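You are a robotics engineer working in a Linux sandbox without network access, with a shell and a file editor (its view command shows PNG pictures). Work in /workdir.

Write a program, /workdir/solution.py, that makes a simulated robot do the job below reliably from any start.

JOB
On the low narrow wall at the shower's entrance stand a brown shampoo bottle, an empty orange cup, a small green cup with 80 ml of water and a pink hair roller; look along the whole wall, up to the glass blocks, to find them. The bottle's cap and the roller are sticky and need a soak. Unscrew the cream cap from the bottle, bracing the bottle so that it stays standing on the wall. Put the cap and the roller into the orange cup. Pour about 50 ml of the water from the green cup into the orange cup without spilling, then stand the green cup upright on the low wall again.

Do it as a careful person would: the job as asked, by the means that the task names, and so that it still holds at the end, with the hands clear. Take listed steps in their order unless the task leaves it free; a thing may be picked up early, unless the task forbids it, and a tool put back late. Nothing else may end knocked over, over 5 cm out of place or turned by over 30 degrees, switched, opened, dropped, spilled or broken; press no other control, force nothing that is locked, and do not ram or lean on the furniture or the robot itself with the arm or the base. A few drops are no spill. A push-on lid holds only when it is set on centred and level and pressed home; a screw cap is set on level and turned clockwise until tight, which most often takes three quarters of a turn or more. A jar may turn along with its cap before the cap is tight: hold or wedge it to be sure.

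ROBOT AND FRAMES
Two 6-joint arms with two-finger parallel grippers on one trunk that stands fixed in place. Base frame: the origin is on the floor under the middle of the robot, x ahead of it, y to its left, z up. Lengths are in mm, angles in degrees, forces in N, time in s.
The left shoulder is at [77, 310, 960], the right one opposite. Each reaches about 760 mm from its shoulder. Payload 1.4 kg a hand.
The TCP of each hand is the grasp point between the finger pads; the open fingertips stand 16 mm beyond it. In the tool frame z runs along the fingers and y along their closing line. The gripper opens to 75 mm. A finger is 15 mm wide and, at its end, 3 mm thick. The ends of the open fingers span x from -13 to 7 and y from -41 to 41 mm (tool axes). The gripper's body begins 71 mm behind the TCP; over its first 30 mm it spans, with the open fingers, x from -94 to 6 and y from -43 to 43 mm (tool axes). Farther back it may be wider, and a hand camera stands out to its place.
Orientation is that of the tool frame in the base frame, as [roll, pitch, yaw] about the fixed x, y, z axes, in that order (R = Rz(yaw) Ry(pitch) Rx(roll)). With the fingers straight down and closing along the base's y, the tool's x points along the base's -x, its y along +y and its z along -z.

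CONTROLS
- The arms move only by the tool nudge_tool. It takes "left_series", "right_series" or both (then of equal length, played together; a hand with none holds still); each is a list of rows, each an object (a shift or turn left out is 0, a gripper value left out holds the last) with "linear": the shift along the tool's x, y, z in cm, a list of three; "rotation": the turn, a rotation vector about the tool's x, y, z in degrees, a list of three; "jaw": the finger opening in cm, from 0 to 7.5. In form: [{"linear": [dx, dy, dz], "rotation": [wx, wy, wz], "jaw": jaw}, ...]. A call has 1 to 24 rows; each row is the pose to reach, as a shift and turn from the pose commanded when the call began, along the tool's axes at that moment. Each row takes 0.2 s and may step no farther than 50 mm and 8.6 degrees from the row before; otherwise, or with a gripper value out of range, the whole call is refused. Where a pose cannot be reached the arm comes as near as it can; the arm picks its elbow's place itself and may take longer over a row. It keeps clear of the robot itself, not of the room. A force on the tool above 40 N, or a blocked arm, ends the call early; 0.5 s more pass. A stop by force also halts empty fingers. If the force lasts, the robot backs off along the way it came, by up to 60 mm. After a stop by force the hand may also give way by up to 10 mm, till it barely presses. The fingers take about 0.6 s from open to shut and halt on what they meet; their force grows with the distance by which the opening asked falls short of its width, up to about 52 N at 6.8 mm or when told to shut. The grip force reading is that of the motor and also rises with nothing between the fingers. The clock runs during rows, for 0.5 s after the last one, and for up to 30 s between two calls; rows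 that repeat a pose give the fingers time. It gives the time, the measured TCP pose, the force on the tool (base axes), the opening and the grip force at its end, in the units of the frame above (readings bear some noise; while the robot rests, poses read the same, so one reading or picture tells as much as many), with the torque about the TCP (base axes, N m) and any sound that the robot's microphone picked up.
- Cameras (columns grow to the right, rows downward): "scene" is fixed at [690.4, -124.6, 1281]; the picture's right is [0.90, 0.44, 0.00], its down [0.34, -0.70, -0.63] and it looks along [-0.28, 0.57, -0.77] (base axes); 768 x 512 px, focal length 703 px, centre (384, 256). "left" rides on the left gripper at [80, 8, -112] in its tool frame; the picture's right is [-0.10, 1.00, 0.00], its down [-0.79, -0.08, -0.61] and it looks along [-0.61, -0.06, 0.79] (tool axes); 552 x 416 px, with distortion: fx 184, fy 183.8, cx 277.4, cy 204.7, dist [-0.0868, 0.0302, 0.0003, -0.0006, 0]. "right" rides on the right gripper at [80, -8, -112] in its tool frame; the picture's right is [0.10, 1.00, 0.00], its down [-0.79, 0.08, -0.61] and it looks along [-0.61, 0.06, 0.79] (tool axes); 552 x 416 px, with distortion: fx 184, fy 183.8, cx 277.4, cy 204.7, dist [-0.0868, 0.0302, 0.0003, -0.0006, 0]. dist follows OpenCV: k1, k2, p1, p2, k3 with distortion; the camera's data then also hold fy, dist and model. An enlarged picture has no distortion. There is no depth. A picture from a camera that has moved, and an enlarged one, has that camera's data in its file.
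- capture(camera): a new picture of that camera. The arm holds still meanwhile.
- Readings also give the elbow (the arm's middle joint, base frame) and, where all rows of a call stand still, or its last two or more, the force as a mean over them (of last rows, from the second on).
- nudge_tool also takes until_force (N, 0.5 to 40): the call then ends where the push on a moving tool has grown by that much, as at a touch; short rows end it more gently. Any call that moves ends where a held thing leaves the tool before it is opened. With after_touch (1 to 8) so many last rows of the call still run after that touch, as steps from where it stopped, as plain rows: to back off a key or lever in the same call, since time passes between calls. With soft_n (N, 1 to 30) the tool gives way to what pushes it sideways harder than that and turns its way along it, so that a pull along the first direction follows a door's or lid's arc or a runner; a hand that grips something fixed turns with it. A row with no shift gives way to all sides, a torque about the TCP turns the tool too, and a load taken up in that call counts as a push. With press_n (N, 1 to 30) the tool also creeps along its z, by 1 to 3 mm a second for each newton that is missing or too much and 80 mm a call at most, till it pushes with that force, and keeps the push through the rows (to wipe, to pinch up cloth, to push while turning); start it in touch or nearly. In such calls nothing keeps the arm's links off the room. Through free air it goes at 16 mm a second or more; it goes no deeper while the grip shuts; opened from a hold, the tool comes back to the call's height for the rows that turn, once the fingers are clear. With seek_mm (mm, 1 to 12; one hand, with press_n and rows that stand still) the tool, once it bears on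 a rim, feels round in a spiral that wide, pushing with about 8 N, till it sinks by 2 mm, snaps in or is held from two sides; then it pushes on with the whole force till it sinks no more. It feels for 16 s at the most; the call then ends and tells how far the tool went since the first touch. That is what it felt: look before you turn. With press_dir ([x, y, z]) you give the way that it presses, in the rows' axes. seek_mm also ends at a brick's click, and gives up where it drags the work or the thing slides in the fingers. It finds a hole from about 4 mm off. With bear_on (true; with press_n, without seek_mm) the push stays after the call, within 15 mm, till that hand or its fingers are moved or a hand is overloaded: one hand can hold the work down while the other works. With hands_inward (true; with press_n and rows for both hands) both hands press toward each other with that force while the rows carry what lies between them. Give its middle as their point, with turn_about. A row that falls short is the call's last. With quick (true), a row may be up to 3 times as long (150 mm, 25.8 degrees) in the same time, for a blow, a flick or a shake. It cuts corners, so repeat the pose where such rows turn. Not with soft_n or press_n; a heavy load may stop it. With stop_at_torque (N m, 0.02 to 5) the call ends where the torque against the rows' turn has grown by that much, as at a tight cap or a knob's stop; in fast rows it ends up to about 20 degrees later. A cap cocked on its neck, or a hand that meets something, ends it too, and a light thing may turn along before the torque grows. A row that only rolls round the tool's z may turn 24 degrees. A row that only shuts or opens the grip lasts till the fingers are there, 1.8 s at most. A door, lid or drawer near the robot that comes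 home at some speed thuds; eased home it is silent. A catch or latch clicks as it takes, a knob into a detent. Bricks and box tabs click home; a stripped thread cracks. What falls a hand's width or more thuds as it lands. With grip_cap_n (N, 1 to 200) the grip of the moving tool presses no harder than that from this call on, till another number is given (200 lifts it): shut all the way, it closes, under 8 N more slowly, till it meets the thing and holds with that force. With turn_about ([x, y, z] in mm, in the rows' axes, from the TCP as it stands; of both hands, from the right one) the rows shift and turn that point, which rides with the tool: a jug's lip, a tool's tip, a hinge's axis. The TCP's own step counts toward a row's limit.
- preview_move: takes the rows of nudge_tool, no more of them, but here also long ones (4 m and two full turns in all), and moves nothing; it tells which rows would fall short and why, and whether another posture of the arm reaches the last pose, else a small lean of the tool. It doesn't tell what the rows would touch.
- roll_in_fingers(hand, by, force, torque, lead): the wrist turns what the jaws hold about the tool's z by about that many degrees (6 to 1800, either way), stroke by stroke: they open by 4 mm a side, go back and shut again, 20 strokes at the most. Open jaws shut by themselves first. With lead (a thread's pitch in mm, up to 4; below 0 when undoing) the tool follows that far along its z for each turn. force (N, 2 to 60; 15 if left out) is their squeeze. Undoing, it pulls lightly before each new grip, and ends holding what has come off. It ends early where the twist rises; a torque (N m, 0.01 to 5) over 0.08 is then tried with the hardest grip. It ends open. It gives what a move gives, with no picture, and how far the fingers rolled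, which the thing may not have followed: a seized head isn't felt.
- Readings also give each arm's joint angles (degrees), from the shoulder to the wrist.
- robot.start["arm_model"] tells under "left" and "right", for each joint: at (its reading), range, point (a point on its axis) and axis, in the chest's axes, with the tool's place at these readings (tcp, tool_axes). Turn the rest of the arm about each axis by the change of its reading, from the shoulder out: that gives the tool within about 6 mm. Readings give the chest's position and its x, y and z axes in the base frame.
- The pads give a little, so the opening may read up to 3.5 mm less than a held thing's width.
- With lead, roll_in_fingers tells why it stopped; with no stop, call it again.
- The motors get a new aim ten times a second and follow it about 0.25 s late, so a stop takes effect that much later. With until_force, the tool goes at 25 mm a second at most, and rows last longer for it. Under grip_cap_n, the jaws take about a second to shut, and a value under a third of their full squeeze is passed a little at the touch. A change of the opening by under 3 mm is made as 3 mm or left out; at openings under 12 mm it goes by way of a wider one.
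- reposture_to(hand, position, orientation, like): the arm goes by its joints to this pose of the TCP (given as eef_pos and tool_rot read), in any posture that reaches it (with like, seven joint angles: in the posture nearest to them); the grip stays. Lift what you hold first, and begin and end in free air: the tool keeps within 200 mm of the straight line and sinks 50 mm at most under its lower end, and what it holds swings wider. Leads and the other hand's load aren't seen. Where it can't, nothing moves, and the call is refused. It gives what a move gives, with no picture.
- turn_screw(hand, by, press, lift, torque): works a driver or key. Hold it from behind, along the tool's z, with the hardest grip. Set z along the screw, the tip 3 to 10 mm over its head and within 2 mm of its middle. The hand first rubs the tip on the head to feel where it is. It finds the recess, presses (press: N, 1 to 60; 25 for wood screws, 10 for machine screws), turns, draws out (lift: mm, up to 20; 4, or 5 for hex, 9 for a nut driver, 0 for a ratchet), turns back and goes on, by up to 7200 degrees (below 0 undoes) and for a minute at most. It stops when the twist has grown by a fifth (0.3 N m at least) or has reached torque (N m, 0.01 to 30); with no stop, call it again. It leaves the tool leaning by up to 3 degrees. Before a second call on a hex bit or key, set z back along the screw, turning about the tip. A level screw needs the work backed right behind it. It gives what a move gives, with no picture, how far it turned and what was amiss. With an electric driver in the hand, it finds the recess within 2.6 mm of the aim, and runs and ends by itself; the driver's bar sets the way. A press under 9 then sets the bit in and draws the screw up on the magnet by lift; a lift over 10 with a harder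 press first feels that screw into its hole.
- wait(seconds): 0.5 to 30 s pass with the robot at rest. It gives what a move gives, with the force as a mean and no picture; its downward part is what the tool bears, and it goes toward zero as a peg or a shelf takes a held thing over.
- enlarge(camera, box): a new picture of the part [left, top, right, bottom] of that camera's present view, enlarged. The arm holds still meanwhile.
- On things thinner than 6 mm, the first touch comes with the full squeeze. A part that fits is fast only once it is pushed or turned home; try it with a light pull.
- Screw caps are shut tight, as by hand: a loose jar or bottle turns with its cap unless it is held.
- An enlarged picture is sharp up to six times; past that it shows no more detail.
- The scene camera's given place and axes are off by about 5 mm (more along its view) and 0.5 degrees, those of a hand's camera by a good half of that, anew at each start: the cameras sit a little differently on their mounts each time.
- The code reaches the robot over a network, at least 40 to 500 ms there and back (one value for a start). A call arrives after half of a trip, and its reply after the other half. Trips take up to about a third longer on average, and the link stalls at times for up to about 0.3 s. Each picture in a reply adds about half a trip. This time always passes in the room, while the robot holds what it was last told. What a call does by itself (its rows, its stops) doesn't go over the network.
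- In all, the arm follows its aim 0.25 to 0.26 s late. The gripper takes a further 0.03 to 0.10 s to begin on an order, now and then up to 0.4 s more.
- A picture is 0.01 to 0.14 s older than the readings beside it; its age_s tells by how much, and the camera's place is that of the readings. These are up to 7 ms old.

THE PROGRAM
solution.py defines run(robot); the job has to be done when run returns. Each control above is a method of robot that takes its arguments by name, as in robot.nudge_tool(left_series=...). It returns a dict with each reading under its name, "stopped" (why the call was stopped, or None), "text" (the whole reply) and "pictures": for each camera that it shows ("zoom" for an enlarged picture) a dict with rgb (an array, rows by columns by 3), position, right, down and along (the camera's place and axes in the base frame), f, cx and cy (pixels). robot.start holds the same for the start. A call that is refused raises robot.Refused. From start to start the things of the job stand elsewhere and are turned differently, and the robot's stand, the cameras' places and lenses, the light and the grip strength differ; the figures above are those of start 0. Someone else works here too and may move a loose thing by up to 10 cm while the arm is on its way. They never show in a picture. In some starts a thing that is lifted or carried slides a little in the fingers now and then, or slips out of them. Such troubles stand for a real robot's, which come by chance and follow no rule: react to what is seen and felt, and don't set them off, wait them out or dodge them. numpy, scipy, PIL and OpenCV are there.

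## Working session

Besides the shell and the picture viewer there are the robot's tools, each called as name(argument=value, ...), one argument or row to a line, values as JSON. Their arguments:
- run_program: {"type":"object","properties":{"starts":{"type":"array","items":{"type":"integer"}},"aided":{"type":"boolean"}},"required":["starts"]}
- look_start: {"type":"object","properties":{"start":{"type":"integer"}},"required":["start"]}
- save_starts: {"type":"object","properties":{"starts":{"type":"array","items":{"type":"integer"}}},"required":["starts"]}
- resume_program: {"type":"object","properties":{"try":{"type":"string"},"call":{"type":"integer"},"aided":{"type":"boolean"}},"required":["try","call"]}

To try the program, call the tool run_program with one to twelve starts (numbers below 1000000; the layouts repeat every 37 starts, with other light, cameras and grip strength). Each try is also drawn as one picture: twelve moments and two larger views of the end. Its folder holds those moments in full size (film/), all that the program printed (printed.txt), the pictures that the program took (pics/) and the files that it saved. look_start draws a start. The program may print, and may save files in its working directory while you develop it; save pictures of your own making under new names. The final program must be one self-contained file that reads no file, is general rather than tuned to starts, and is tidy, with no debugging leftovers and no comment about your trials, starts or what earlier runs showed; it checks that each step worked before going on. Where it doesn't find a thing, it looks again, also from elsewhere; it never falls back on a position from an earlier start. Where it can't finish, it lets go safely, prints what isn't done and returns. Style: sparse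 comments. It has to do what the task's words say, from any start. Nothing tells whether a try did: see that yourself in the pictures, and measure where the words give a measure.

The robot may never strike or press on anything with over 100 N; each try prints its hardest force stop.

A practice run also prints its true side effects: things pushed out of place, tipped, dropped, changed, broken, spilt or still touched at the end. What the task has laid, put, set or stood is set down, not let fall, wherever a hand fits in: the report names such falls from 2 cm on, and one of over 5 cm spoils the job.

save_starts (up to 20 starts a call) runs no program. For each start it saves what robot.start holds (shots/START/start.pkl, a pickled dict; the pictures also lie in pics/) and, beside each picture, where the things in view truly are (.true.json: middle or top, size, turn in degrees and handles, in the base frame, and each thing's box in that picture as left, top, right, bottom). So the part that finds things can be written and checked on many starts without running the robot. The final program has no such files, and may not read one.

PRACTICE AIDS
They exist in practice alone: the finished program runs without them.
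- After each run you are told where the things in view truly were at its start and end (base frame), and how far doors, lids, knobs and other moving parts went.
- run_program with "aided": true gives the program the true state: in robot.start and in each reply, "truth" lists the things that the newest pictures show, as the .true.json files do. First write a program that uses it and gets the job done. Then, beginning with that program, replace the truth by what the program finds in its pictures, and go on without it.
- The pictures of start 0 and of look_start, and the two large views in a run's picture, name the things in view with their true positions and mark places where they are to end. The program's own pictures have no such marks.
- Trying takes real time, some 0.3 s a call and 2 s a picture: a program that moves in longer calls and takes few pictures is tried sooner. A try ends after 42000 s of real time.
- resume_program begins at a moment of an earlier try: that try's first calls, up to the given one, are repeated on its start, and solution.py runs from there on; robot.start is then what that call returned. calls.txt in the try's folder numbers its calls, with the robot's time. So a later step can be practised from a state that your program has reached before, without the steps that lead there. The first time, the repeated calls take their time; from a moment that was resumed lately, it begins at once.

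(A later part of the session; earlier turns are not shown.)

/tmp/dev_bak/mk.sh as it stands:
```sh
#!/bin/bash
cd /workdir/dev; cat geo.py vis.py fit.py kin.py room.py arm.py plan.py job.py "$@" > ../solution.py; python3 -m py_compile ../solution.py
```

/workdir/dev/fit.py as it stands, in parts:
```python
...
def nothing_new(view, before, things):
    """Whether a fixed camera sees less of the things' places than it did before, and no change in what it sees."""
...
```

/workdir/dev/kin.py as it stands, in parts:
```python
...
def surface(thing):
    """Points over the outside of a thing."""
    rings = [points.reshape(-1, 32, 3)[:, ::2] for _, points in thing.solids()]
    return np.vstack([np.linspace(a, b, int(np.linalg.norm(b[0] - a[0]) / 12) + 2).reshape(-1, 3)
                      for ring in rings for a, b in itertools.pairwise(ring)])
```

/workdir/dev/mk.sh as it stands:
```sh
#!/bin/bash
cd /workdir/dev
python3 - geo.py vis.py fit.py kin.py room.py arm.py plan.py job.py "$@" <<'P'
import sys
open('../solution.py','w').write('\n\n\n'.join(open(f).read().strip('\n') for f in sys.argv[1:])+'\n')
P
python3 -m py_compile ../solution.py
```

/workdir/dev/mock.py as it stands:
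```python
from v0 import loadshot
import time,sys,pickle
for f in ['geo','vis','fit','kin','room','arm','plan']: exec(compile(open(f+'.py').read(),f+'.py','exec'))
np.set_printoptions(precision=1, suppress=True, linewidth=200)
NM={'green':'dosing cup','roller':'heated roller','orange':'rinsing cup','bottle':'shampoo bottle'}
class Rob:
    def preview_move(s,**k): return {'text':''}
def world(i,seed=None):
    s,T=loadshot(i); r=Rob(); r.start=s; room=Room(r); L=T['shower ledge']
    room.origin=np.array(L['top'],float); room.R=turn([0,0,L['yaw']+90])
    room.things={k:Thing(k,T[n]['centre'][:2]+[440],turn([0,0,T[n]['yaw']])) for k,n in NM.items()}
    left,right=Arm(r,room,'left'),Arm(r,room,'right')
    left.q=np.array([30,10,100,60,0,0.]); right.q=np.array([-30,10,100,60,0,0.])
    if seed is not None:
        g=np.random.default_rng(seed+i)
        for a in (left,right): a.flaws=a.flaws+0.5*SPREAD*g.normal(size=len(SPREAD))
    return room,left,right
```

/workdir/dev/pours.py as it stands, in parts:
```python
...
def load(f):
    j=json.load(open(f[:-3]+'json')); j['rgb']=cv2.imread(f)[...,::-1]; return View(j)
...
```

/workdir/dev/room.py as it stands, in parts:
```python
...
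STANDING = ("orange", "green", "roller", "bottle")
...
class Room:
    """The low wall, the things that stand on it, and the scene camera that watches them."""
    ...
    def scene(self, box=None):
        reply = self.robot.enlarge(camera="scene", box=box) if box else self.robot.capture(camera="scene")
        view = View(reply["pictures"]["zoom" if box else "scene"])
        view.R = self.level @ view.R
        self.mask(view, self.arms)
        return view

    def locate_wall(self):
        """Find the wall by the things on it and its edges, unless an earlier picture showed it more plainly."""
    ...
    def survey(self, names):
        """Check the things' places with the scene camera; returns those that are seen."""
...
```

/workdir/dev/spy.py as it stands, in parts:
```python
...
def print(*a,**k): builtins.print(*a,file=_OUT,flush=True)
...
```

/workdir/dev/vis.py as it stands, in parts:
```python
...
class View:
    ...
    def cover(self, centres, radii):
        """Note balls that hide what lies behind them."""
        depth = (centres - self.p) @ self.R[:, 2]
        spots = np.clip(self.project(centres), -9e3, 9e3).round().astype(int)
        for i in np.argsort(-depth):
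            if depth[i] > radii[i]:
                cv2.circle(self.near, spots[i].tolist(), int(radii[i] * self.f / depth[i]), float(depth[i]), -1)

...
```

```bash
cd /workdir/dev && ./mk.sh && awk 'length>120' ../solution.py | wc -l; python3 -m pyflakes ../solution.py 2>&1 | head; grep -n -i -E "trial|start [0-9]|debug|earlier run" ../solution.py | head; ls /workdir/runs | tail -14; cat /workdir/runs/060_start205/printed.txt; grep -n -E "enlarge" /workdir/runs/060_start205/calls.txt | head -50
```

```text
0
python3.13: No module named pyflakes
773:    for trial in range(250):
776:        for tree in trees[::1 if trial % 2 else -1]:
785:            first, second = branches[::1 if trial % 2 else -1]
056_start88
057_start88
058_start88
059_start88
060_start201
060_start205
060_start222
060_start227
060_start231
060_start236
060_start244
060_start251
060_start255
060_start256
Trouble: moved: roller
Done.
2:2 1.4 s enlarge
3:3 2.1 s enlarge
4:4 2.4 s enlarge
7:7 7.8 s enlarge
8:8 8.2 s enlarge
12:12 14.3 s enlarge
16:16 22.5 s enlarge
17:17 22.8 s enlarge
20:20 28.9 s enlarge
21:21 29.2 s enlarge
28:28 44.0 s enlarge
29:29 44.3 s enlarge
32:32 49.1 s enlarge
33:33 49.4 s enlarge
41:41 79.2 s enlarge
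42:42 79.6 s enlarge
45:45 83.8 s enlarge
49:49 87.6 s enlarge
51:51 90.2 s enlarge
57:57 97.0 s enlarge
68:68 110.0 s enlarge
72:72 125.8 s enlarge
77:77 130.9 s enlarge
90:90 147.8 s enlarge
91:91 148.3 s enlarge
95:95 154.9 s enlarge
96:96 155.4 s enlarge
99:99 157.4 s enlarge
101:101 159.2 s enlarge
106:106 164.8 s enlarge
112:112 171.2 s enlarge
124:124 184.4 s enlarge
128:128 197.1 s enlarge
131:131 200.4 s enlarge
140:140 213.1 s enlarge
141:141 213.7 s enlarge
149:149 231.4 s enlarge
150:150 231.9 s enlarge
153:153 235.6 s enlarge
155:155 237.3 s enlarge
157:157 240.8 s enlarge
163:163 248.3 s enlarge
164:164 248.9 s enlarge
173:173 267.4 s enlarge
174:174 267.8 s enlarge
177:177 269.7 s enlarge
181:181 273.5 s enlarge
183:183 276.1 s enlarge
188:188 281.6 s enlarge
201:201 308.6 s enlarge
```

```bash
cd /workdir/dev && cat arm.py
```

```text
WHOLE_PICTURE = [0, 0, 552, 416]
TABLE = ((-75, -422, 797), (160, 422, 857))
CAMERA = np.array([80.0, 0, -112])
HELD_LEEWAY = np.array([1, 0.25, 1, 0.4, 1, 0.4])
FRICTION = np.array([0.2, 0.7, 0.3, 0.3, 0.3, 0.25])
SOFTNESS = np.array([0.72, 0.72, 0.72, 5.5, 5.5, 5.5])

# What sets an arm off its readings: joint offsets, sag per N m, the shoulder's shift and its tilt.
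FLAWS = np.r_[np.zeros(6), 0, 0.04, 0.04, 0.48, 1.3, 0, np.zeros(3), 0, -0.97, 0]
SPREAD = np.r_[2.4, 0.9, 0.9, 2.5, 1.3, 1.4, 0, 0.05, 0.05, 0.1, 0.5, 0, 12, 7, 3, 0.25, 0.3, 0]
DRIFT = np.r_[0, 0, 0, 0.12, 0.12, 0.12, np.zeros(6), 0.6, 0.6, 0.6, np.zeros(3)]
USUAL_TORQUES = np.array([0, 11, 3, 0.5, 0, 0])


def difference(pose, other):
    return np.r_[pose[0] - other[0], turn_of(pose[1] @ other[1].T)]


def carried(points, p, R):
    return points @ np.swapaxes(R, -1, -2) + p[..., None, :]


def nearest(X, points, radius):
    """Distances to the nearest of some balls; infinite where they are too far to matter."""
    return cKDTree(points).query(X, distance_upper_bound=radius + 80)[0] - radius


def chained(stops):
    return np.vstack([np.linspace(a, b, int(np.abs(b - a).max() / 1.5) + 2) for a, b in itertools.pairwise(stops)])


def explore(start, goal, free, low, high):
    """A path of angles, found by growing random trees from both ends till they meet; or None."""
    chance, trees = np.random.default_rng(0), ([[start]], [[goal]])
    for trial in range(250):
        target = np.clip(start + chance.random() * (goal - start) + chance.normal(size=6) * 35, low, high)
        branches = []
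        for tree in trees[::1 if trial % 2 else -1]:
            branch = min(tree, key=lambda stops: np.abs(stops[-1] - target).sum())
            path = chained([branch[-1], target])
            steps = np.argmin(np.r_[free(path), False])
            target = path[max(steps - 1, 0)]
            branches.append(branch + [target])
            if steps > 2:
                tree.append(branches[-1])
        if steps == len(path):
            first, second = branches[::1 if trial % 2 else -1]
            stops = list(chained(first + second[-2::-1])[:-1]) + [goal]
            for _ in range(40):
                i, j = sorted(chance.integers(len(stops), size=2))
                cut = chained([stops[i], stops[j]])
                if j > i + 2 and free(cut).all():
                    stops[i:j + 1] = cut
            return np.array(stops)
    return None


class Arm:
    """An arm that learns from its camera where it truly is. q are its angles as read; poses are true ones."""

    def __init__(self, robot, room, side):
        self.robot, self.room, self.side = robot, room, side
        self.chain = Chain(robot.start["arm_model"][side], np.array(robot.start["chest position"]))
        self.flaws, self.doubt = FLAWS.copy(), np.diag(SPREAD ** 2)
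        self.mount, self.droop, self.empty_droop, self.slack = np.zeros(3), np.zeros(6), np.zeros(6), 0.0
        self.held, self.held_match, self.mount_match = None, None, 0.6
        self.load, self.width, self.way_out, self.parked = 0.0, 0.0, None, False
        self.read(robot.start)
        self.order, self.trail, self.adrift = self.chain.forward(self.q)[:2], self.q[None], False
        room.arms.append(self)

    def read(self, reply):
        R = Rotation.from_euler("xyz", reply[self.side + "_tool_rot"], degrees=True).as_matrix()
        self.q = self.chain.inverse(np.array(reply[self.side + "_eef_pos"]), R)
        self.opening, self.joints = reply[self.side + "_opening"], reply[self.side + "_joint angles"]

    def bend(self, q, flaws):
        return flaws[:6] + flaws[6:12] * (self.chain.torques(q, self.load) - USUAL_TORQUES) - self.slack * np.eye(6)[0]

    def place(self, q=None, flaws=None):
        q, flaws = self.q if q is None else q, self.flaws if flaws is None else flaws
        p, R = self.chain.forward(q + self.bend(q, flaws))[:2]
        tilt = turn(flaws[15:])
        return (p - self.chain.base) @ tilt.T + self.chain.base + flaws[12:15], tilt @ R

    def solve(self, p, R):
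        tilt = turn(self.flaws[15:])
        q = self.chain.inverse((p - self.chain.base - self.flaws[12:15]) @ tilt + self.chain.base, tilt.T @ R)
        return q - self.bend(q - self.bend(q, self.flaws), self.flaws)

    def slopes(self, pose_of):
        pose, steps = pose_of(self.flaws), np.eye(len(FLAWS)) / 100
        return np.column_stack([difference(pose_of(self.flaws + step), pose) * 100 for step in steps])

    def vagueness(self):
        """How far the hand may be from where it is thought to be (mm)."""
        A = self.slopes(lambda flaws: self.place(flaws=flaws))[:3]
        return np.sqrt(np.trace(A @ self.doubt @ A.T))

    def learn(self, pose_of, seen, noise):
        before = self.flaws
        for _ in range(3):
            A = self.slopes(pose_of)
            gain = self.doubt @ A.T @ np.linalg.inv(A @ self.doubt @ A.T + noise)
            self.flaws = before + gain @ (difference(seen, pose_of(self.flaws)) + A @ (self.flaws - before))
        self.doubt = self.doubt - gain @ A @ self.doubt

    def picture(self, box=WHOLE_PICTURE):
        """The hand camera's view, placed in the tool frame."""
        view = View(self.robot.enlarge(camera=self.side, box=box)["pictures"]["zoom"])
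        p, R = self.chain.forward(self.q)[:2]
        view.p, view.R = (view.p - p) @ R + self.mount, R.T @ view.R
        return view

    def closeup(self, points):
        """An enlarged view of the points, placed in the room."""
        whole = self.look()[0]
        view, (p, R) = self.picture(whole.frame(points)), self.place()
        for solid in hand_solids(self.opening):
            view.paint(view.free, solid, 0, 5)
        view.p, view.R = p + R @ view.p, R @ view.R
        return view

    def calibrate(self):
        """Find how the camera sits on its mount from where the open fingertips show."""
        view = self.picture([180, 130, 375, 277])
        view.paint(view.free, grid((-94, 6.5), (-70, 70), (-90, -37)), 0)
        fingers = Thing("fingers", np.zeros(3), parts=finger_outlines(self.opening))
        (match,), _ = fit(view, [fingers], [[4, 4, 4, 0, 0, 0]], reaches=(8, 6, 4, 3, 2, 2))
        if match.share > self.mount_match:
            self.mount, self.mount_match = self.mount - fingers.p, match.share

    def check_held(self, view):
        """See how the held thing lies in the fingers, where it may have slid down, and mask it."""
        held, down, tries = self.held, -self.place()[1][2], []
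        for slide, leeway in (0, 2), (2, 8), (9, 8), (16, 8):
            thing, match = refit(view, held.moved(held.p + slide * down), leeway * HELD_LEEWAY, rim=True)
            tries.append((match.hits - leeway - slide / 5, thing, match))
        _, thing, self.held_match = max(tries, key=lambda tried: tried[0])
        if sound(self.held_match):
            self.held = thing
        for _, solid in self.held.solids():
            view.paint(view.free, solid, 0, 5)

    def look(self):
        """Correct the arm's model and the things' places by a picture; returns it and the things' matches."""
        view, room = self.picture(), self.room
        if self.held:
            self.check_held(view)
        for solid in hand_solids(self.opening):
            view.paint(view.free, solid, 0, 5)
        offset, axes = view.p, view.R

        def camera(flaws):
            p, R = self.place(flaws=flaws)
            return p + R @ offset, R @ axes

        def settle_view():
            view.p, view.R = camera(self.flaws)
            A = self.slopes(camera)
            return A @ self.doubt @ A.T

        self.doubt = self.doubt + np.diag(DRIFT ** 2)
        spread = settle_view()
        room.mask(view, [arm for arm in room.arms if arm is not self])
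        lines = view.align(room.R, (4, 2, 1, 0.6, 0.4) if np.trace(spread[3:, 3:]) > 1 else (1, 0.6, 0.4))
        noise = np.eye(6) * 1e6
        noise[3:, 3:] = np.linalg.inv(lines + 0.1 * np.eye(3)) + 0.02 * np.eye(3)
        self.learn(camera, (view.p, view.R), noise)
        spread = settle_view()

        things = [thing.copy() for thing in room.things.values()]
        reach = np.sqrt(np.trace(spread[:3, :3]))
        if reach > 4:
            shifts = grid(*[np.linspace(-2.2 * reach, 2.2 * reach, 13)] * 3)
            score = sum(resemblance(view, thing.name, thing.p - shifts) for thing in things)
            view.p = view.p + shifts[np.argmax(score - 0.01 * (shifts ** 2).sum(1) / reach ** 2)]
        for reaches in (12, 8, 5, 3, 2), (3, 2, 2):
            if things:
                matches, noise = fit(view, things, [standing(thing, 2) for thing in things], room.things.values(),
                                     4 * spread, reaches)
                things = [thing for thing, match in zip(things, matches) if sound(match)]
        if things:
            self.learn(camera, (view.p, view.R), noise)
        settle_view()
        matches = {}
        for name, known in room.things.items():
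            thing, matches[name] = refit(view, known, standing(known, 2), room.things.values(), (5, 3, 2, 2), rim=True)
            if sound(matches[name]) and matches[name].hits > 30:
                room.things[name] = thing
        return view, matches

    def hand(self, opening, thin):
        return hand_points(5 * round((self.opening if opening is None else opening) / 5))[::thin]

    def cloud(self, q, opening=None, thin=1):
        """Centres and radii of balls that make up the hand, what it holds, and the links."""
        points = self.hand(opening, thin)
        if self.held:
            points = np.vstack([points, surface(self.held)[::thin]])
        centres, radii = self.chain.links(q + self.bend(q, self.flaws))
        centres = (centres - self.chain.base) @ turn(self.flaws[15:]).T + self.chain.base + self.flaws[12:15]
        return np.concatenate([carried(points, *self.place(q)), centres], -2), np.r_[np.zeros(len(points)), radii - 3]

    def as_read(self, q, opening=None, thin=1):
        """Points of the fingers and of the hand's body, and the links' balls, where the readings have them."""
        points = self.hand(opening, thin)
        X = carried(points, *self.chain.forward(q)[:2])
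        return X[..., points[:, 2] > -62, :], X[..., points[:, 2] <= -62, :], *self.chain.links(q)

    def ease(self, q):
        """By how much the angles keep off the joints' ends (degrees) and the robot's own table (about as many)."""
        centres, radii = self.chain.links(q)
        hand = carried(self.hand(75, 12), *self.chain.forward(q)[:2])
        table = np.minimum((box_distance(centres, *TABLE) - radii).min(-1), box_distance(hand, *TABLE).min(-1) - 16)
        return np.minimum(self.chain.leeway(q), (table - 2) / 2)

    def clearance(self, q, opening=None, thin=1, **spare):
        X, radii = self.cloud(q, opening, thin)
        gap = (self.room.distance(X, spare) - 1.2 * radii).min(-1)
        for arm in self.room.arms:
            if arm is not self:
                Y, reach = arm.cloud(arm.q)
                apart = np.minimum(nearest(X, Y[reach == 0], 3), nearest(X, Y[reach > 0], 39)) - radii
                gap = np.minimum.reduce([gap, apart.min(-1), self.berth(arm, q, opening, thin)])
        return gap

    def berth(self, other, q, opening, thin):
        """How far the robot's own guard is from halting the arms. It goes by the readings and lets fingers meet."""
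        fingers, body, centres, radii = self.as_read(q, opening, thin)
        its_fingers, its_body, its_centres, _ = other.as_read(other.q)
        its_hand = np.vstack([its_fingers, its_body])
        gap = lambda X, hand: np.minimum(nearest(X, hand, 0), nearest(X, its_centres, 42))
        gaps = gap(fingers, its_body), gap(body, its_hand), gap(centres, its_hand) - radii
        return np.concatenate(gaps, -1).min(-1) - self.room.guard

    def nudge(self, rows, **options):
        reply = self.robot.nudge_tool(**{self.side + "_series": rows}, **options)
        self.read(reply)
        self.parked, short = False, "out of reach" in reply["text"]
        if short:
            self.order, self.adrift = self.chain.forward(self.q + self.droop)[:2], True
            self.room.guard += 4 * ("other arm" in reply["text"])
        for arm in self.room.arms:
            arm.read(reply)
            if reply["stopped"]:
                arm.order, arm.droop, arm.adrift = arm.chain.forward(arm.q)[:2], np.zeros(6), False
        if reply["stopped"]:
            raise Blocked(f"the {self.side} arm was stopped: {reply['stopped']}")
        return not short

    def anchor(self):
        """Rows count from the commanded pose. Once a row has fallen short that is unknown, so set it outright."""
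        p, R = self.order = self.chain.forward(self.q + self.droop)[:2]
        angles = Rotation.from_matrix(R).as_euler("xyz", degrees=True).tolist()
        with contextlib.suppress(self.robot.Refused):
            reply = self.robot.reposture_to(hand=self.side, position=p.tolist(), orientation=angles, like=self.joints)
            self.read(reply)
            self.adrift = False

    def rows(self, orders):
        (p0, R0), (p, R) = self.order, self.chain.forward(orders)[:2]
        turns = turn_of(R0.T @ R)
        for before, after in itertools.pairwise(turns):
            if np.linalg.norm(after - before) > 180:
                after -= 360 * unit(after)
        shifts = (p - p0) @ R0 / 10
        return [{"linear": shift.tolist(), "rotation": vector.tolist()} for shift, vector in zip(shifts, turns)]

    def allowed(self, path):
        """Whether the robot would run the whole path of angles."""
        stops = path[np.unique(np.linspace(0, len(path) - 1, 24).astype(int))] + self.droop
        return "short" not in self.robot.preview_move(**{self.side + "_series": self.rows(stops)})["text"]

    def send(self, goals):
        """One call through the goals, with the orders leading each joint by what its friction takes."""
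        if self.adrift:
            self.anchor()
        gap = self.chain.inverse(*self.order) - self.q
        lead = np.clip(gap - self.droop, -FRICTION, FRICTION)
        self.droop, orders = gap - lead, []
        for step, goal in zip(np.diff(np.vstack([self.q, goals]), axis=0), goals):
            lead = np.clip(lead + 10 * step, -FRICTION, FRICTION)
            self.slack = np.clip(self.slack + step[0], -0.15, 0.15)
            orders.append(goal + lead + self.droop)
        leap = difference(self.chain.forward(orders[0]), self.order)
        if np.linalg.norm(leap[:3]) > 45 or np.linalg.norm(leap[3:]) > 8.4:
            self.command(np.linspace(self.q + gap, orders[0], 13)[1:])
        self.trail = np.vstack([self.chain.inverse(*self.order), orders])
        self.command(self.trail[1:])
        if self.held and not self.grips():
            raise Trouble(f"the {self.held.name} slipped from the fingers")
        if self.held and self.pressing() > 1:
            self.relax()
            raise Landed(f"the {self.held.name} has come down on something")

    def command(self, orders):
        if not self.nudge(self.rows(orders)):
            raise Trouble(f"the {self.side} arm fell short of its goal")
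        self.order = self.chain.forward(orders[-1])[:2]

    def grips(self):
        return self.opening > self.width - 5

    def pressing(self):
        """How hard (N) the hand bears down, told by how much farther the joints trail than their friction explains."""
        give, gap = self.give(1) / FRICTION, (self.chain.inverse(*self.order) - self.q) / FRICTION
        return (unit(give) @ gap - 3) / np.linalg.norm(give)

    def over_wall(self):
        """Whether the held thing is upright and at most a little over the wall's top."""
        thing = self.held.out_of(*self.place())
        _, across, height = self.room.local(thing.p)
        return thing.R[2, 2] > 0.97 and abs(across) < 30 and height < 30

    def follow(self, path, pace):
        """Run along a path of angles, by at most pace mm a row, starting and ending softly."""
        p, R = self.chain.forward(path)[:2]
        turns = np.linalg.norm(turn_of(R[1:] @ R[:-1].transpose(0, 2, 1)), axis=1)
        run = np.r_[0, np.cumsum(np.maximum(np.linalg.norm(np.diff(p, axis=0), axis=1), 5 * turns) / pace + 1e-6)]
        calls = int(run[-1] / 14) + 1
        t = np.linspace(0, 1, int(1.5 * run[-1] / calls) + 4)[1:]
        for k in range(calls):
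            at = (k + t * t * (3 - 2 * t)) * run[-1] / calls
            goals = np.column_stack([np.interp(at, run, angles) for angles in path.T])
            try:
                self.send(goals)
                miss = np.linalg.norm(self.place(goals[-1])[0] - self.place()[0])
                if miss > 22 or np.abs(goals[-1] - self.q).max() > 7:
                    raise Blocked(f"something holds the {self.side} arm back")
            except Blocked:
                self.back_off()
                raise

    def back_off(self):
        """Go back along the last call's way, unless what ended that call was the loss of the held thing."""
        if not self.held or self.grips():
            order = self.chain.inverse(*self.order)
            back = self.trail[np.abs(self.trail - order).sum(1).argmin()::-1][:20]
            with contextlib.suppress(Trouble):
                self.command(np.vstack([np.linspace(order, back[0], 5)[1:-1], back]))

    def straight(self, start, end, long_way=False):
        """Angles along the straight way between two poses."""
        twist = difference(end, start)
        if long_way:
            twist[3:] *= 1 - 360 / max(np.linalg.norm(twist[3:]), 1)
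        t = np.linspace(0, 1, int(max(np.linalg.norm(twist[:3]), 3 * np.linalg.norm(twist[3:])) / 10) + 3)[:, None]
        return self.solve(start[0] + t * twist[:3],
                          Rotation.from_rotvec(t * twist[3:], degrees=True).as_matrix() @ start[1])

    def sweep(self, places, turns, pace):
        self.follow(np.vstack([self.q, self.solve(places, turns)[1:]]), pace)

    def upright_at(self, foot, R):
        """The tool pose near R that has the held thing upright, with its foot there."""
        R = turn(np.degrees(np.cross(R @ self.held.R[:, 2], UP))) @ R
        return foot - R @ self.held.p, R

    def line(self, p, R, pace=10, within=None):
        """Go straight to a pose, and correct what is left till it is within so many mm."""
        self.follow(self.straight(self.place(), (p, R)), pace)
        for _ in range(4 if within else 0):
            miss = difference((p, R), self.place())
            if np.linalg.norm(miss[:3]) < within and np.linalg.norm(miss[3:]) < within:
                break
            self.send(np.tile(self.solve(p, R), (2, 1)))

    def rise(self, height, **options):
        p, R = self.place()
        self.line(p + height * UP, R, **options)

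    def give(self, force, q=None):
        """By how much the soft joints give to a downward force (N) on the hand."""
        q = self.q if q is None else q
        return SOFTNESS * (self.chain.torques(q, force / 9.81) - self.chain.torques(q, 0))

    def strain(self, angles):
        self.send(self.q + np.linspace(0.125, 1, 8)[:, None] * angles)

    def relax(self):
        """Neither press nor bear, so that the hand stays where it is when the fingers open."""
        if self.adrift:
            self.anchor()
        with contextlib.suppress(Trouble):
            self.command(np.linspace(self.chain.inverse(*self.order), self.q + self.empty_droop, 9)[1:])

    def keeps_upright(self):
        return self.held is not None and self.held.name not in ("cap", "roller")

    def ways(self, goal):
        """Plain paths to the goal: direct, or up, across and down. What the hand holds stays upright."""
        start, end = self.place(), self.place(goal)
        top = max(start[0][2], end[0][2])
        for inward, rise in itertools.product((0, 25, 50), (None, 0, 20, 45, 80, 130)):
            stops = [] if rise is None else [
                (np.r_[p[:2], top + rise] + inward * self.room.R[:, 1], R) for p, R in (start, end)]
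            legs = list(itertools.pairwise([start, *stops, end]))
            if not self.keeps_upright():
                yield chained([self.q, *(self.solve(*stop) for stop in stops), goal])
            for long_way in (False, True) if self.keeps_upright() else ():
                yield np.vstack([self.straight(*leg, long_way and i == len(legs) // 2) for i, leg in enumerate(legs)])

    def route(self, goal):
        ends = np.array([self.q, goal])
        near, eased = self.clearance(ends, thin=2), min(1, self.ease(ends).min() - 1)

        def free(path, margin):
            apart = np.abs(path[:, None] - ends).max(-1)
            good = self.ease(path) > eased
            if good.any():
                wanted = np.minimum(margin, (near - 3 + 0.6 * apart[good]).min(1))
                good[good] = self.clearance(path[good], thin=2) > wanted
            return good

        def options(margin):
            for path in self.ways(goal):
                if np.abs(np.diff(path, axis=0)).max() < 15 and all(free(path[k::4], margin).all() for k in (2, 0)):
                    yield path
            if not self.keeps_upright():
                yield explore(self.q, goal, lambda q: free(q, margin), self.chain.low, self.chain.high)

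        margins = np.r_[18, 8, [1] * bool(self.held)] + self.vagueness()
        paths = (path for margin in margins for path in options(margin))
        return next((path for path in paths if path is not None and self.allowed(path)), None)

    def travel(self, goals, marks=None, pace=28):
        """Go to a goal, or to the best of several that there is a clear way to; returns its index."""
        for k in [...] if marks is None else np.argsort(-marks)[:6]:
            path = self.route(goals[k])
            if path is not None:
                break
        else:
            raise NoWay(f"there is no clear way for the {self.side} arm")
        if not self.held:
            self.droop = np.zeros(6)
        self.follow(path, pace)
        self.doubt = self.doubt + np.diag(DRIFT ** 2) * min(4, np.abs(path[-1] - path[0]).sum() / 40)
        return k

    def jaw(self, opening, force=200):
        self.nudge([{"jaw": opening / 10}] * 3, grip_cap_n=force)
        return self.opening
```

```bash
cd /workdir/dev && sed -i 's/for trial in range(250):/for count in range(250):/; s/1 if trial % 2 else -1/1 if count % 2 else -1/g' arm.py && ./mk.sh && cat > t_veto.py <<'E'
from mock import *
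import glob,json,sys,mock
def pic(f):
    j=json.load(open(f[:-3]+'json')); j['rgb']=cv2.imread(f)[...,::-1]; return j
for d in sorted(glob.glob('/workdir/runs/060_*')):
    d+='/pics/'
    eye=np.array(json.load(open(d+'000_scene.json'))['position'])
    zs=[f for f in sorted(glob.glob(d+'*zoom.png')) if np.linalg.norm(json.load(open(f[:-3]+'json'))['position']-eye)<1 and json.load(open(f[:-3]+'json'))['f']<3000]
    sc=sorted(glob.glob(d+'*scene.png'))
    class Rb:
        cur=None
        def capture(s,camera): return {'pictures':{'scene':pic(sc[-1])}}
        def enlarge(s,**k): return {'pictures':{'zoom':pic(s.cur)}}
    r=Rb(); room=Room(r); room.locate_wall(); r.cur=zs[1]; room.survey(STANDING)
    before=room.scene(room.box); old=dict(room.things)
    r.cur=zs[-1]; room.things={}; room.sighted={}; room.survey(['orange','green','bottle']); new=dict(room.things)
    out=[]
    for n in new:
        if n in old:
            dist=np.linalg.norm(new[n].p-old[n].p); res=[]
            for frac in .15,.4,.7:
                v=room.scene(room.box); X=surface(new[n]); top=X[X[:,2]>np.quantile(X[:,2],1-frac)]
                v.cover(top[::5],np.full(len(top[::5]),6.)); res.append(bool(nothing_new(v,before,(old[n],new[n]))))
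            out.append((n,round(dist),res))
    print(d[-18:-6],out)
E
timeout 550 python3 t_veto.py
```

```text
060_start201 [('orange', 0, [False, False, False]), ('green', 67, [False, False, False])]
060_start205 [('orange', 1, [False, False, False]), ('green', 52, [False, False, False]), ('bottle', 17, [False, False, False])]
060_start222 [('orange', 2, [False, False, False]), ('green', 41, [False, False, False]), ('bottle', 37, [False, False, False])]
060_start227 [('orange', 4, [False, False, False]), ('green', 42, [False, False, False]), ('bottle', 2, [False, False, False])]
060_start231 [('orange', 1, [False, False, False]), ('green', 23, [False, False, False]), ('bottle', 8, [False, False, False])]
060_start236 [('orange', 2, [False, False, False]), ('green', 10, [False, False, False]), ('bottle', 10, [False, False, False])]
060_start244 [('orange', 5, [False, False, False]), ('green', 73, [False, False, False]), ('bottle', 8, [False, False, False])]
060_start251 [('orange', 0, [False, False, False]), ('green', 31, [False, False, False]), ('bottle', 3, [False, False, False])]
060_start255 [('orange', 7, [False, False, False]), ('green', 33, [False, False, False]), ('bottle', 33, [False, False, False])]
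060_start256 [('orange', 1, [False, False, False]), ('green', 43, [False, False, False]), ('bottle', 36, [False, False, False])]
```

```bash
cd /workdir/dev && mkdir -p old/v9 && cp geo.py vis.py fit.py kin.py room.py arm.py plan.py job.py ../solution.py old/v9/
```

```text
(no output)
```

run_program(
  starts=[259,276,260,262,265,267,270,278,282,287,290,295],
)

```text
start 259: the program ran to its end; ended at 951 s after 600 calls; force stops 0; side effects: none; picture: runs/061_start259/film.png
truly, at the start (base frame, mm): shampoo bottle middle [654.0, 463.0, 521.0], turned -44.0 degrees; shampoo bottle cap middle [654.0, 463.0, 615.0], turned -44.0 degrees; rinsing cup middle [426.0, 214.0, 488.0], turned -45.0 degrees; heated roller middle [363.0, 179.0, 470.0], turned 24.0 degrees; dosing cup middle [513.0, 286.0, 470.0], turned 142.0 degrees; shower ledge top [516.0, 304.0, 440.0], turned -45.0 degrees; washing machine soap drawer middle [475.0, -326.0, 770.0], slid to 0.0 (shut 0.0, open 200.0)
truly, at the end (base frame, mm): shampoo bottle middle [639.0, 432.0, 521.0], turned -47.0 degrees; shampoo bottle cap middle [448.0, 212.0, 458.0], turned -116.0 degrees; rinsing cup middle [449.0, 220.0, 488.0], turned -46.0 degrees; heated roller middle [451.0, 226.0, 497.0], turned 43.0 degrees; dosing cup middle [533.0, 320.0, 470.0], turned -177.0 degrees; shower ledge top [516.0, 304.0, 440.0], turned -45.0 degrees; washing machine program dial middle [283.0, -389.0, 776.0], turned to -0.0 degrees (shut 0.0, open 315.0); washing machine soap drawer middle [475.0, -326.0, 770.0], slid to 0.0 (shut 0.0, open 200.0); washing machine power button middle [179.0, -504.0, 760.0], slid to -0.0 (shut 0.0, open 2.0)
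truly, parts that move: washing machine soap drawer slides from 0 (shut) to 200 (open) mm: 0 at the start, 0 to 0 on the way, 0 at the end; washing machine program dial turns from 0 (shut) to 315 (open) degrees: -0 at the start, -0 to -0 on the way, -0 at the end; washing machine power button slides from 0 (shut) to 2 (open) mm: -0 at the start, -0 to -0 on the way, -0 at the end; washing machine start button slides from 0 (shut) to 2 (open) mm: -0 at the start, -0 to -0 on the way, -0 at the end
Done.

start 276: the program ran to its end; ended at 247 s after 171 calls; force stops 0; side effects: shampoo ledge is still touched; picture: runs/061_start276/film.png
truly, at the start (base frame, mm): shampoo bottle middle [628.0, 443.0, 521.0], turned -147.0 degrees; shampoo bottle cap middle [628.0, 443.0, 615.0], turned -147.0 degrees; rinsing cup middle [478.0, 256.0, 488.0], turned -137.0 degrees; heated roller middle [387.0, 164.0, 470.0], turned 106.0 degrees; dosing cup middle [560.0, 327.0, 470.0], turned 125.0 degrees; shower ledge top [516.0, 304.0, 440.0], turned -45.0 degrees; washing machine soap drawer middle [475.0, -326.0, 770.0], slid to 0.0 (shut 0.0, open 200.0); washing machine program dial middle [283.0, -389.0, 776.0], turned to -0.0 degrees (shut 0.0, open 315.0)
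truly, at the end (base frame, mm): shampoo bottle middle [609.0, 441.0, 521.0], turned -146.0 degrees; shampoo bottle cap middle [609.0, 441.0, 615.0], turned -146.0 degrees; rinsing cup middle [505.0, 275.0, 488.0], turned -139.0 degrees; heated roller middle [387.0, 164.0, 470.0], turned 106.0 degrees; dosing cup middle [560.0, 327.0, 470.0], turned 125.0 degrees; shower ledge top [516.0, 304.0, 440.0], turned -45.0 degrees; washing machine program dial middle [283.0, -389.0, 776.0], turned to -0.0 degrees (shut 0.0, open 315.0); washing machine soap drawer middle [475.0, -326.0, 770.0], slid to 0.0 (shut 0.0, open 200.0)
truly, parts that move: washing machine soap drawer slides from 0 (shut) to 200 (open) mm: 0 at the start, 0 to 0 on the way, 0 at the end; washing machine program dial turns from 0 (shut) to 315 (open) degrees: -0 at the start, -0 to -0 on the way, -0 at the end; washing machine power button slides from 0 (shut) to 2 (open) mm: -0 at the start, -0 to -0 on the way, -0 at the end
Landed: the bottle has come down on something
Landed: the bottle has come down on something
Landed: the bottle has come down on something
Landed: the bottle has come down on something
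Landed: the bottle has come down on something
Landed: the bottle has come down on something
Landed: the bottle has come down on something
Landed: the bottle has come down on something
Landed: the bottle has come down on something
Landed: the bottle has come down on something
Landed: the bottle has come down on something
Landed: the bottle has come down on something
Landed: the bottle has come down on something
Landed: the bottle has come down on something
Landed: the bottle has come down on something
Landed: the bottle has come down on something
Landed: the bottle has come down on something
Landed: the bottle has come down on something
Not done: unscrew the cap and put it into the orange cup; put the roller into the orange cup; pour the water and stand the green cup down; put the bottle and the orange cup back; take the hands away

start 260: the program ran to its end; ended at 977 s after 518 calls; force stops 0; side effects: hot roller was dropped, not set down; picture: runs/061_start260/film.png
truly, at the start (base frame, mm): shampoo bottle middle [351.0, 266.0, 521.0], turned -117.0 degrees; shampoo bottle cap middle [351.0, 266.0, 615.0], turned -117.0 degrees; rinsing cup middle [348.0, 76.0, 488.0], turned 55.0 degrees; heated roller middle [354.0, -14.0, 470.0], turned 17.0 degrees; dosing cup middle [350.0, 168.0, 470.0], turned 0.0 degrees; shower ledge top [350.0, 180.0, 440.0], turned 0.0 degrees
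truly, at the end (base frame, mm): shampoo bottle middle [347.0, 238.0, 521.0], turned -108.0 degrees; shampoo bottle cap middle [352.0, 77.0, 461.0], turned 81.0 degrees; rinsing cup middle [348.0, 76.0, 488.0], turned 55.0 degrees; heated roller middle [208.0, 8.0, 64.0], turned 84.0 degrees; dosing cup middle [350.0, 168.0, 470.0], turned 0.0 degrees; shower ledge top [350.0, 180.0, 440.0], turned 0.0 degrees; washing machine program dial middle [675.0, -475.0, 776.0], turned to -0.0 degrees (shut 0.0, open 315.0)
truly, parts that move: washing machine program dial turns from 0 (shut) to 315 (open) degrees: -0 at the start, -0 to -0 on the way, -0 at the end; washing machine soap drawer slides from 0 (shut) to 200 (open) mm: 0 at the start, 0 to 0 on the way, 0 at the end
Trouble: moved: bottle
Blocked: the left arm was stopped: stopped in row 7 (left hand): the held thing left the tool; the commanded pose is now the measured one
Trouble: not found: roller
Trouble: not found: roller
Trouble: not found: roller
Trouble: not found: roller
Trouble: not found: roller
Not done: put the roller into the orange cup; pour the water and stand the green cup down

start 262: the program ran to its end; ended at 627 s after 414 calls; force stops 0; side effects: none; picture: runs/061_start262/film.png
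truly, at the start (base frame, mm): shampoo bottle middle [345.0, 421.0, 521.0], turned 70.0 degrees; shampoo bottle cap middle [345.0, 421.0, 615.0], turned 70.0 degrees; rinsing cup middle [346.0, 88.0, 488.0], turned -92.0 degrees; heated roller middle [350.0, 9.0, 470.0], turned 0.0 degrees; dosing cup middle [334.0, 241.0, 470.0], turned 86.0 degrees; shower ledge top [350.0, 230.0, 440.0], turned 0.0 degrees
truly, at the end (base frame, mm): shampoo bottle middle [345.0, 397.0, 521.0], turned 68.0 degrees; shampoo bottle cap middle [343.0, 78.0, 458.0], turned 35.0 degrees; rinsing cup middle [344.0, 86.0, 488.0], turned -92.0 degrees; heated roller middle [342.0, 92.0, 497.0], turned 45.0 degrees; dosing cup middle [358.0, 179.0, 470.0], turned 85.0 degrees; shower ledge top [350.0, 230.0, 440.0], turned 0.0 degrees; washing machine program dial middle [675.0, -425.0, 776.0], turned to -0.0 degrees (shut 0.0, open 315.0)
truly, parts that move: washing machine soap drawer slides from 0 (shut) to 200 (open) mm: 0 at the start, 0 to 0 on the way, 0 at the end; washing machine program dial turns from 0 (shut) to 315 (open) degrees: -0 at the start, -0 to -0 on the way, -0 at the end; washing machine power button slides from 0 (shut) to 2 (open) mm: -0 at the start, -0 to -0 on the way, -0 at the end
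Done.

start 265: the program ran to its end; ended at 1224 s after 850 calls; force stops 0; side effects: none; picture: runs/061_start265/film.png
truly, at the start (base frame, mm): shampoo bottle middle [360.0, 351.0, 521.0], turned -68.0 degrees; shampoo bottle cap middle [360.0, 351.0, 615.0], turned -68.0 degrees; rinsing cup middle [364.0, 169.0, 488.0], turned 88.0 degrees; heated roller middle [338.0, 19.0, 470.0], turned -156.0 degrees; dosing cup middle [350.0, 256.0, 470.0], turned 0.0 degrees; shower ledge top [350.0, 180.0, 440.0], turned 0.0 degrees
truly, at the end (base frame, mm): shampoo bottle middle [365.0, 355.0, 521.0], turned -62.0 degrees; shampoo bottle cap middle [362.0, 160.0, 458.0], turned -143.0 degrees; rinsing cup middle [362.0, 169.0, 488.0], turned 86.0 degrees; heated roller middle [365.0, 176.0, 497.0], turned -161.0 degrees; dosing cup middle [366.0, 245.0, 470.0], turned 0.0 degrees; shower ledge top [350.0, 180.0, 440.0], turned 0.0 degrees; washing machine soap drawer middle [766.0, -294.0, 770.0], slid to 0.0 (shut 0.0, open 200.0)
truly, parts that move: washing machine soap drawer slides from 0 (shut) to 200 (open) mm: 0 at the start, 0 to 0 on the way, 0 at the end; washing machine program dial turns from 0 (shut) to 315 (open) degrees: -0 at the start, -0 to -0 on the way, -0 at the end
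Trouble: the fingers did not close on the cap
Trouble: the fingers did not close on the cap
Trouble: the fingers did not close on the cap
Trouble: the fingers did not close on the cap
Done.

start 267: the program ran to its end; ended at 895 s after 565 calls; force stops 0; side effects: none; picture: runs/061_start267/film.png
truly, at the start (base frame, mm): shampoo bottle middle [351.0, 337.0, 521.0], turned 143.0 degrees; shampoo bottle cap middle [351.0, 337.0, 615.0], turned 143.0 degrees; rinsing cup middle [344.0, 157.0, 488.0], turned -66.0 degrees; heated roller middle [351.0, 62.0, 470.0], turned -4.0 degrees; dosing cup middle [350.0, 245.0, 470.0], turned 0.0 degrees; shower ledge top [350.0, 180.0, 440.0], turned 0.0 degrees
truly, at the end (base frame, mm): shampoo bottle middle [354.0, 336.0, 521.0], turned 144.0 degrees; shampoo bottle cap middle [349.0, 146.0, 458.0], turned -42.0 degrees; rinsing cup middle [350.0, 154.0, 488.0], turned -66.0 degrees; heated roller middle [350.0, 161.0, 497.0], turned 12.0 degrees; dosing cup middle [364.0, 228.0, 470.0], turned 2.0 degrees; shower ledge top [350.0, 180.0, 440.0], turned 0.0 degrees
truly, parts that move: washing machine soap drawer slides from 0 (shut) to 200 (open) mm: 0 at the start, 0 to 0 on the way, 0 at the end; washing machine program dial turns from 0 (shut) to 315 (open) degrees: -0 at the start, -0 to -0 on the way, -0 at the end
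Trouble: moved: roller
Done.

start 270: the program ran to its end; ended at 919 s after 599 calls; force stops 0; side effects: none; picture: runs/061_start270/film.png
truly, at the start (base frame, mm): shampoo bottle middle [343.0, 375.0, 521.0], turned 110.0 degrees; shampoo bottle cap middle [343.0, 375.0, 615.0], turned 110.0 degrees; rinsing cup middle [348.0, 151.0, 488.0], turned 3.0 degrees; heated roller middle [370.0, 48.0, 470.0], turned 174.0 degrees; dosing cup middle [339.0, 238.0, 470.0], turned -20.0 degrees; shower ledge top [350.0, 180.0, 440.0], turned 0.0 degrees
truly, at the end (base frame, mm): shampoo bottle middle [352.0, 377.0, 521.0], turned 111.0 degrees; shampoo bottle cap middle [353.0, 161.0, 458.0], turned -59.0 degrees; rinsing cup middle [352.0, 152.0, 488.0], turned 3.0 degrees; heated roller middle [353.0, 145.0, 497.0], turned -177.0 degrees; dosing cup middle [364.0, 226.0, 470.0], turned 23.0 degrees; shower ledge top [350.0, 180.0, 440.0], turned 0.0 degrees
truly, parts that move: washing machine program dial turns from 0 (shut) to 315 (open) degrees: -0 at the start, -0 to -0 on the way, -0 at the end; washing machine soap drawer slides from 0 (shut) to 200 (open) mm: 0 at the start, 0 to 0 on the way, 0 at the end
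Done.

start 278: the program ran to its end; ended at 707 s after 452 calls; force stops 0; side effects: none; picture: runs/061_start278/film.png
truly, at the start (base frame, mm): shampoo bottle middle [339.0, 346.0, 521.0], turned -169.0 degrees; shampoo bottle cap middle [339.0, 346.0, 615.0], turned -169.0 degrees; rinsing cup middle [343.0, 92.0, 488.0], turned 93.0 degrees; heated roller middle [364.0, -37.0, 470.0], turned -161.0 degrees; dosing cup middle [339.0, 221.0, 470.0], turned -124.0 degrees; shower ledge top [350.0, 180.0, 440.0], turned 0.0 degrees
truly, at the end (base frame, mm): shampoo bottle middle [350.0, 343.0, 521.0], turned -166.0 degrees; shampoo bottle cap middle [368.0, 80.0, 457.0], turned 113.0 degrees; rinsing cup middle [360.0, 77.0, 488.0], turned 96.0 degrees; heated roller middle [353.0, 73.0, 497.0], turned -164.0 degrees; dosing cup middle [358.0, 164.0, 470.0], turned -85.0 degrees; shower ledge top [350.0, 180.0, 440.0], turned 0.0 degrees; washing machine program dial middle [675.0, -475.0, 776.0], turned to -0.0 degrees (shut 0.0, open 315.0)
truly, parts that move: washing machine program dial turns from 0 (shut) to 315 (open) degrees: -0 at the start, -0 to -0 on the way, -0 at the end; washing machine soap drawer slides from 0 (shut) to 200 (open) mm: 0 at the start, 0 to 0 on the way, 0 at the end
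Done.

start 282: the program ran to its end; ended at 41 s after 23 calls; force stops 0; side effects: none; picture: runs/061_start282/film.png
truly, at the start (base frame, mm): shampoo bottle middle [330.0, 256.0, 521.0], turned 86.0 degrees; shampoo bottle cap middle [330.0, 256.0, 615.0], turned 86.0 degrees; rinsing cup middle [345.0, 49.0, 488.0], turned -46.0 degrees; heated roller middle [324.0, -42.0, 470.0], turned -93.0 degrees; dosing cup middle [341.0, 151.0, 470.0], turned -108.0 degrees; shower ledge top [350.0, 180.0, 440.0], turned 0.0 degrees
truly, at the end (base frame, mm): shampoo bottle middle [330.0, 256.0, 521.0], turned 86.0 degrees; shampoo bottle cap middle [330.0, 256.0, 615.0], turned 86.0 degrees; rinsing cup middle [345.0, 49.0, 488.0], turned -46.0 degrees; heated roller middle [324.0, -42.0, 470.0], turned -93.0 degrees; dosing cup middle [341.0, 151.0, 470.0], turned -108.0 degrees; shower ledge top [350.0, 180.0, 440.0], turned 0.0 degrees
Trouble: the wall is not in sight
Trouble: the wall is not in sight
Trouble: the wall is not in sight
Trouble: the right arm fell short of its goal
Trouble: the left arm fell short of its goal
Trouble: the left arm fell short of its goal
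Not done: find the things; unscrew the cap and put it into the orange cup; put the roller into the orange cup; pour the water and stand the green cup down

start 287: the program ran to its end; ended at 554 s after 361 calls; force stops 0; side effects: none; picture: runs/061_start287/film.png
truly, at the start (base frame, mm): shampoo bottle middle [334.0, 326.0, 521.0], turned -81.0 degrees; shampoo bottle cap middle [334.0, 326.0, 615.0], turned -81.0 degrees; rinsing cup middle [345.0, 21.0, 488.0], turned -19.0 degrees; heated roller middle [350.0, -56.0, 470.0], turned 0.0 degrees; dosing cup middle [359.0, 163.0, 470.0], turned 53.0 degrees; shower ledge top [350.0, 180.0, 440.0], turned 0.0 degrees
truly, at the end (base frame, mm): shampoo bottle middle [348.0, 326.0, 521.0], turned -77.0 degrees; shampoo bottle cap middle [349.0, 24.0, 456.0], turned 146.0 degrees; rinsing cup middle [345.0, 21.0, 488.0], turned -19.0 degrees; heated roller middle [348.0, 23.0, 497.0], turned -5.0 degrees; dosing cup middle [357.0, 159.0, 470.0], turned 53.0 degrees; shower ledge top [350.0, 180.0, 440.0], turned 0.0 degrees
truly, parts that move: washing machine soap drawer slides from 0 (shut) to 200 (open) mm: 0 at the start, 0 to 0 on the way, 0 at the end; washing machine program dial turns from 0 (shut) to 315 (open) degrees: -0 at the start, -0 to -0 on the way, -0 at the end
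Done.

start 290: the program ran to its end; ended at 834 s after 548 calls; force stops 0; side effects: none; picture: runs/061_start290/film.png
truly, at the start (base frame, mm): shampoo bottle middle [366.0, 356.0, 521.0], turned 82.0 degrees; shampoo bottle cap middle [366.0, 356.0, 615.0], turned 82.0 degrees; rinsing cup middle [355.0, 142.0, 488.0], turned -120.0 degrees; heated roller middle [368.0, -31.0, 470.0], turned 161.0 degrees; dosing cup middle [335.0, 246.0, 470.0], turned 169.0 degrees; shower ledge top [350.0, 180.0, 440.0], turned 0.0 degrees
truly, at the end (base frame, mm): shampoo bottle middle [359.0, 355.0, 521.0], turned 84.0 degrees; shampoo bottle cap middle [364.0, 132.0, 459.0], turned -38.0 degrees; rinsing cup middle [362.0, 140.0, 488.0], turned -124.0 degrees; heated roller middle [362.0, 146.0, 498.0], turned -175.0 degrees; dosing cup middle [364.0, 217.0, 470.0], turned -151.0 degrees; shower ledge top [350.0, 180.0, 440.0], turned 0.0 degrees; washing machine program dial middle [675.0, -475.0, 776.0], turned to -0.0 degrees (shut 0.0, open 315.0)
truly, parts that move: washing machine soap drawer slides from 0 (shut) to 200 (open) mm: 0 at the start, 0 to 0 on the way, 0 at the end; washing machine program dial turns from 0 (shut) to 315 (open) degrees: -0 at the start, -0 to -0 on the way, -0 at the end
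Done.

start 295: the program ran to its end; ended at 838 s after 590 calls; force stops 0; side effects: spilled 12 ml or g; something was spilt; picture: runs/061_start295/film.png
truly, at the start (base frame, mm): shampoo bottle middle [341.0, 411.0, 521.0], turned -137.0 degrees; shampoo bottle cap middle [341.0, 411.0, 615.0], turned -137.0 degrees; rinsing cup middle [347.0, 192.0, 488.0], turned -87.0 degrees; heated roller middle [356.0, 122.0, 470.0], turned 9.0 degrees; dosing cup middle [342.0, 328.0, 470.0], turned -94.0 degrees; shower ledge top [350.0, 230.0, 440.0], turned 0.0 degrees
truly, at the end (base frame, mm): shampoo bottle middle [346.0, 410.0, 521.0], turned -131.0 degrees; shampoo bottle cap middle [349.0, 201.0, 462.0], turned -177.0 degrees; rinsing cup middle [350.0, 190.0, 488.0], turned -85.0 degrees; heated roller middle [352.0, 185.0, 505.0], turned 37.0 degrees; dosing cup middle [364.0, 263.0, 470.0], turned -13.0 degrees; shower ledge top [350.0, 230.0, 440.0], turned 0.0 degrees; washing machine program dial middle [675.0, -425.0, 776.0], turned to -0.0 degrees (shut 0.0, open 315.0)
truly, parts that move: washing machine program dial turns from 0 (shut) to 315 (open) degrees: -0 at the start, -0 to -0 on the way, -0 at the end; washing machine soap drawer slides from 0 (shut) to 200 (open) mm: 0 at the start, 0 to 0 on the way, 0 at the end; washing machine power button slides from 0 (shut) to 2 (open) mm: -0 at the start, -0 to -0 on the way, -0 at the end
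Done.
```

```bash
cd /workdir/runs; ls 061_start276 061_start260 061_start282 061_start295; for s in 276 260 282 295; do echo $s $(ls 061_start$s/pics | wc -l) $(ls 061_start$s/film | wc -l); done; cd ../dev; python3 pours.py 061
```

```text
061_start260:
calls.txt
film
film.png
pics
printed.txt
solution.py

061_start276:
calls.txt
film
film.png
pics
printed.txt
solution.py

061_start282:
calls.txt
film
film.png
pics
printed.txt
solution.py

061_start295:
calls.txt
film
film.png
pics
printed.txt
solution.py
276 96 12
260 274 12
282 18 12
295 314 12
061_start259 [np.float64(63.1), np.float64(16.0)] 47.1
061_start260 [] False
061_start262 [np.float64(62.6), None] None
061_start265 [np.float64(63.1), None] None
061_start267 [np.float64(63.1), None] None
061_start270 [np.float64(61.1), np.float64(11.6)] 49.5
061_start276 [] False
061_start278 [np.float64(63.6), None] None
061_start282 [] False
061_start287 [np.float64(60.6), np.float64(8.5)] 52.1
061_start290 [np.float64(62.6), None] None
061_start295 [np.float64(63.1), np.float64(17.3)] 45.8
```

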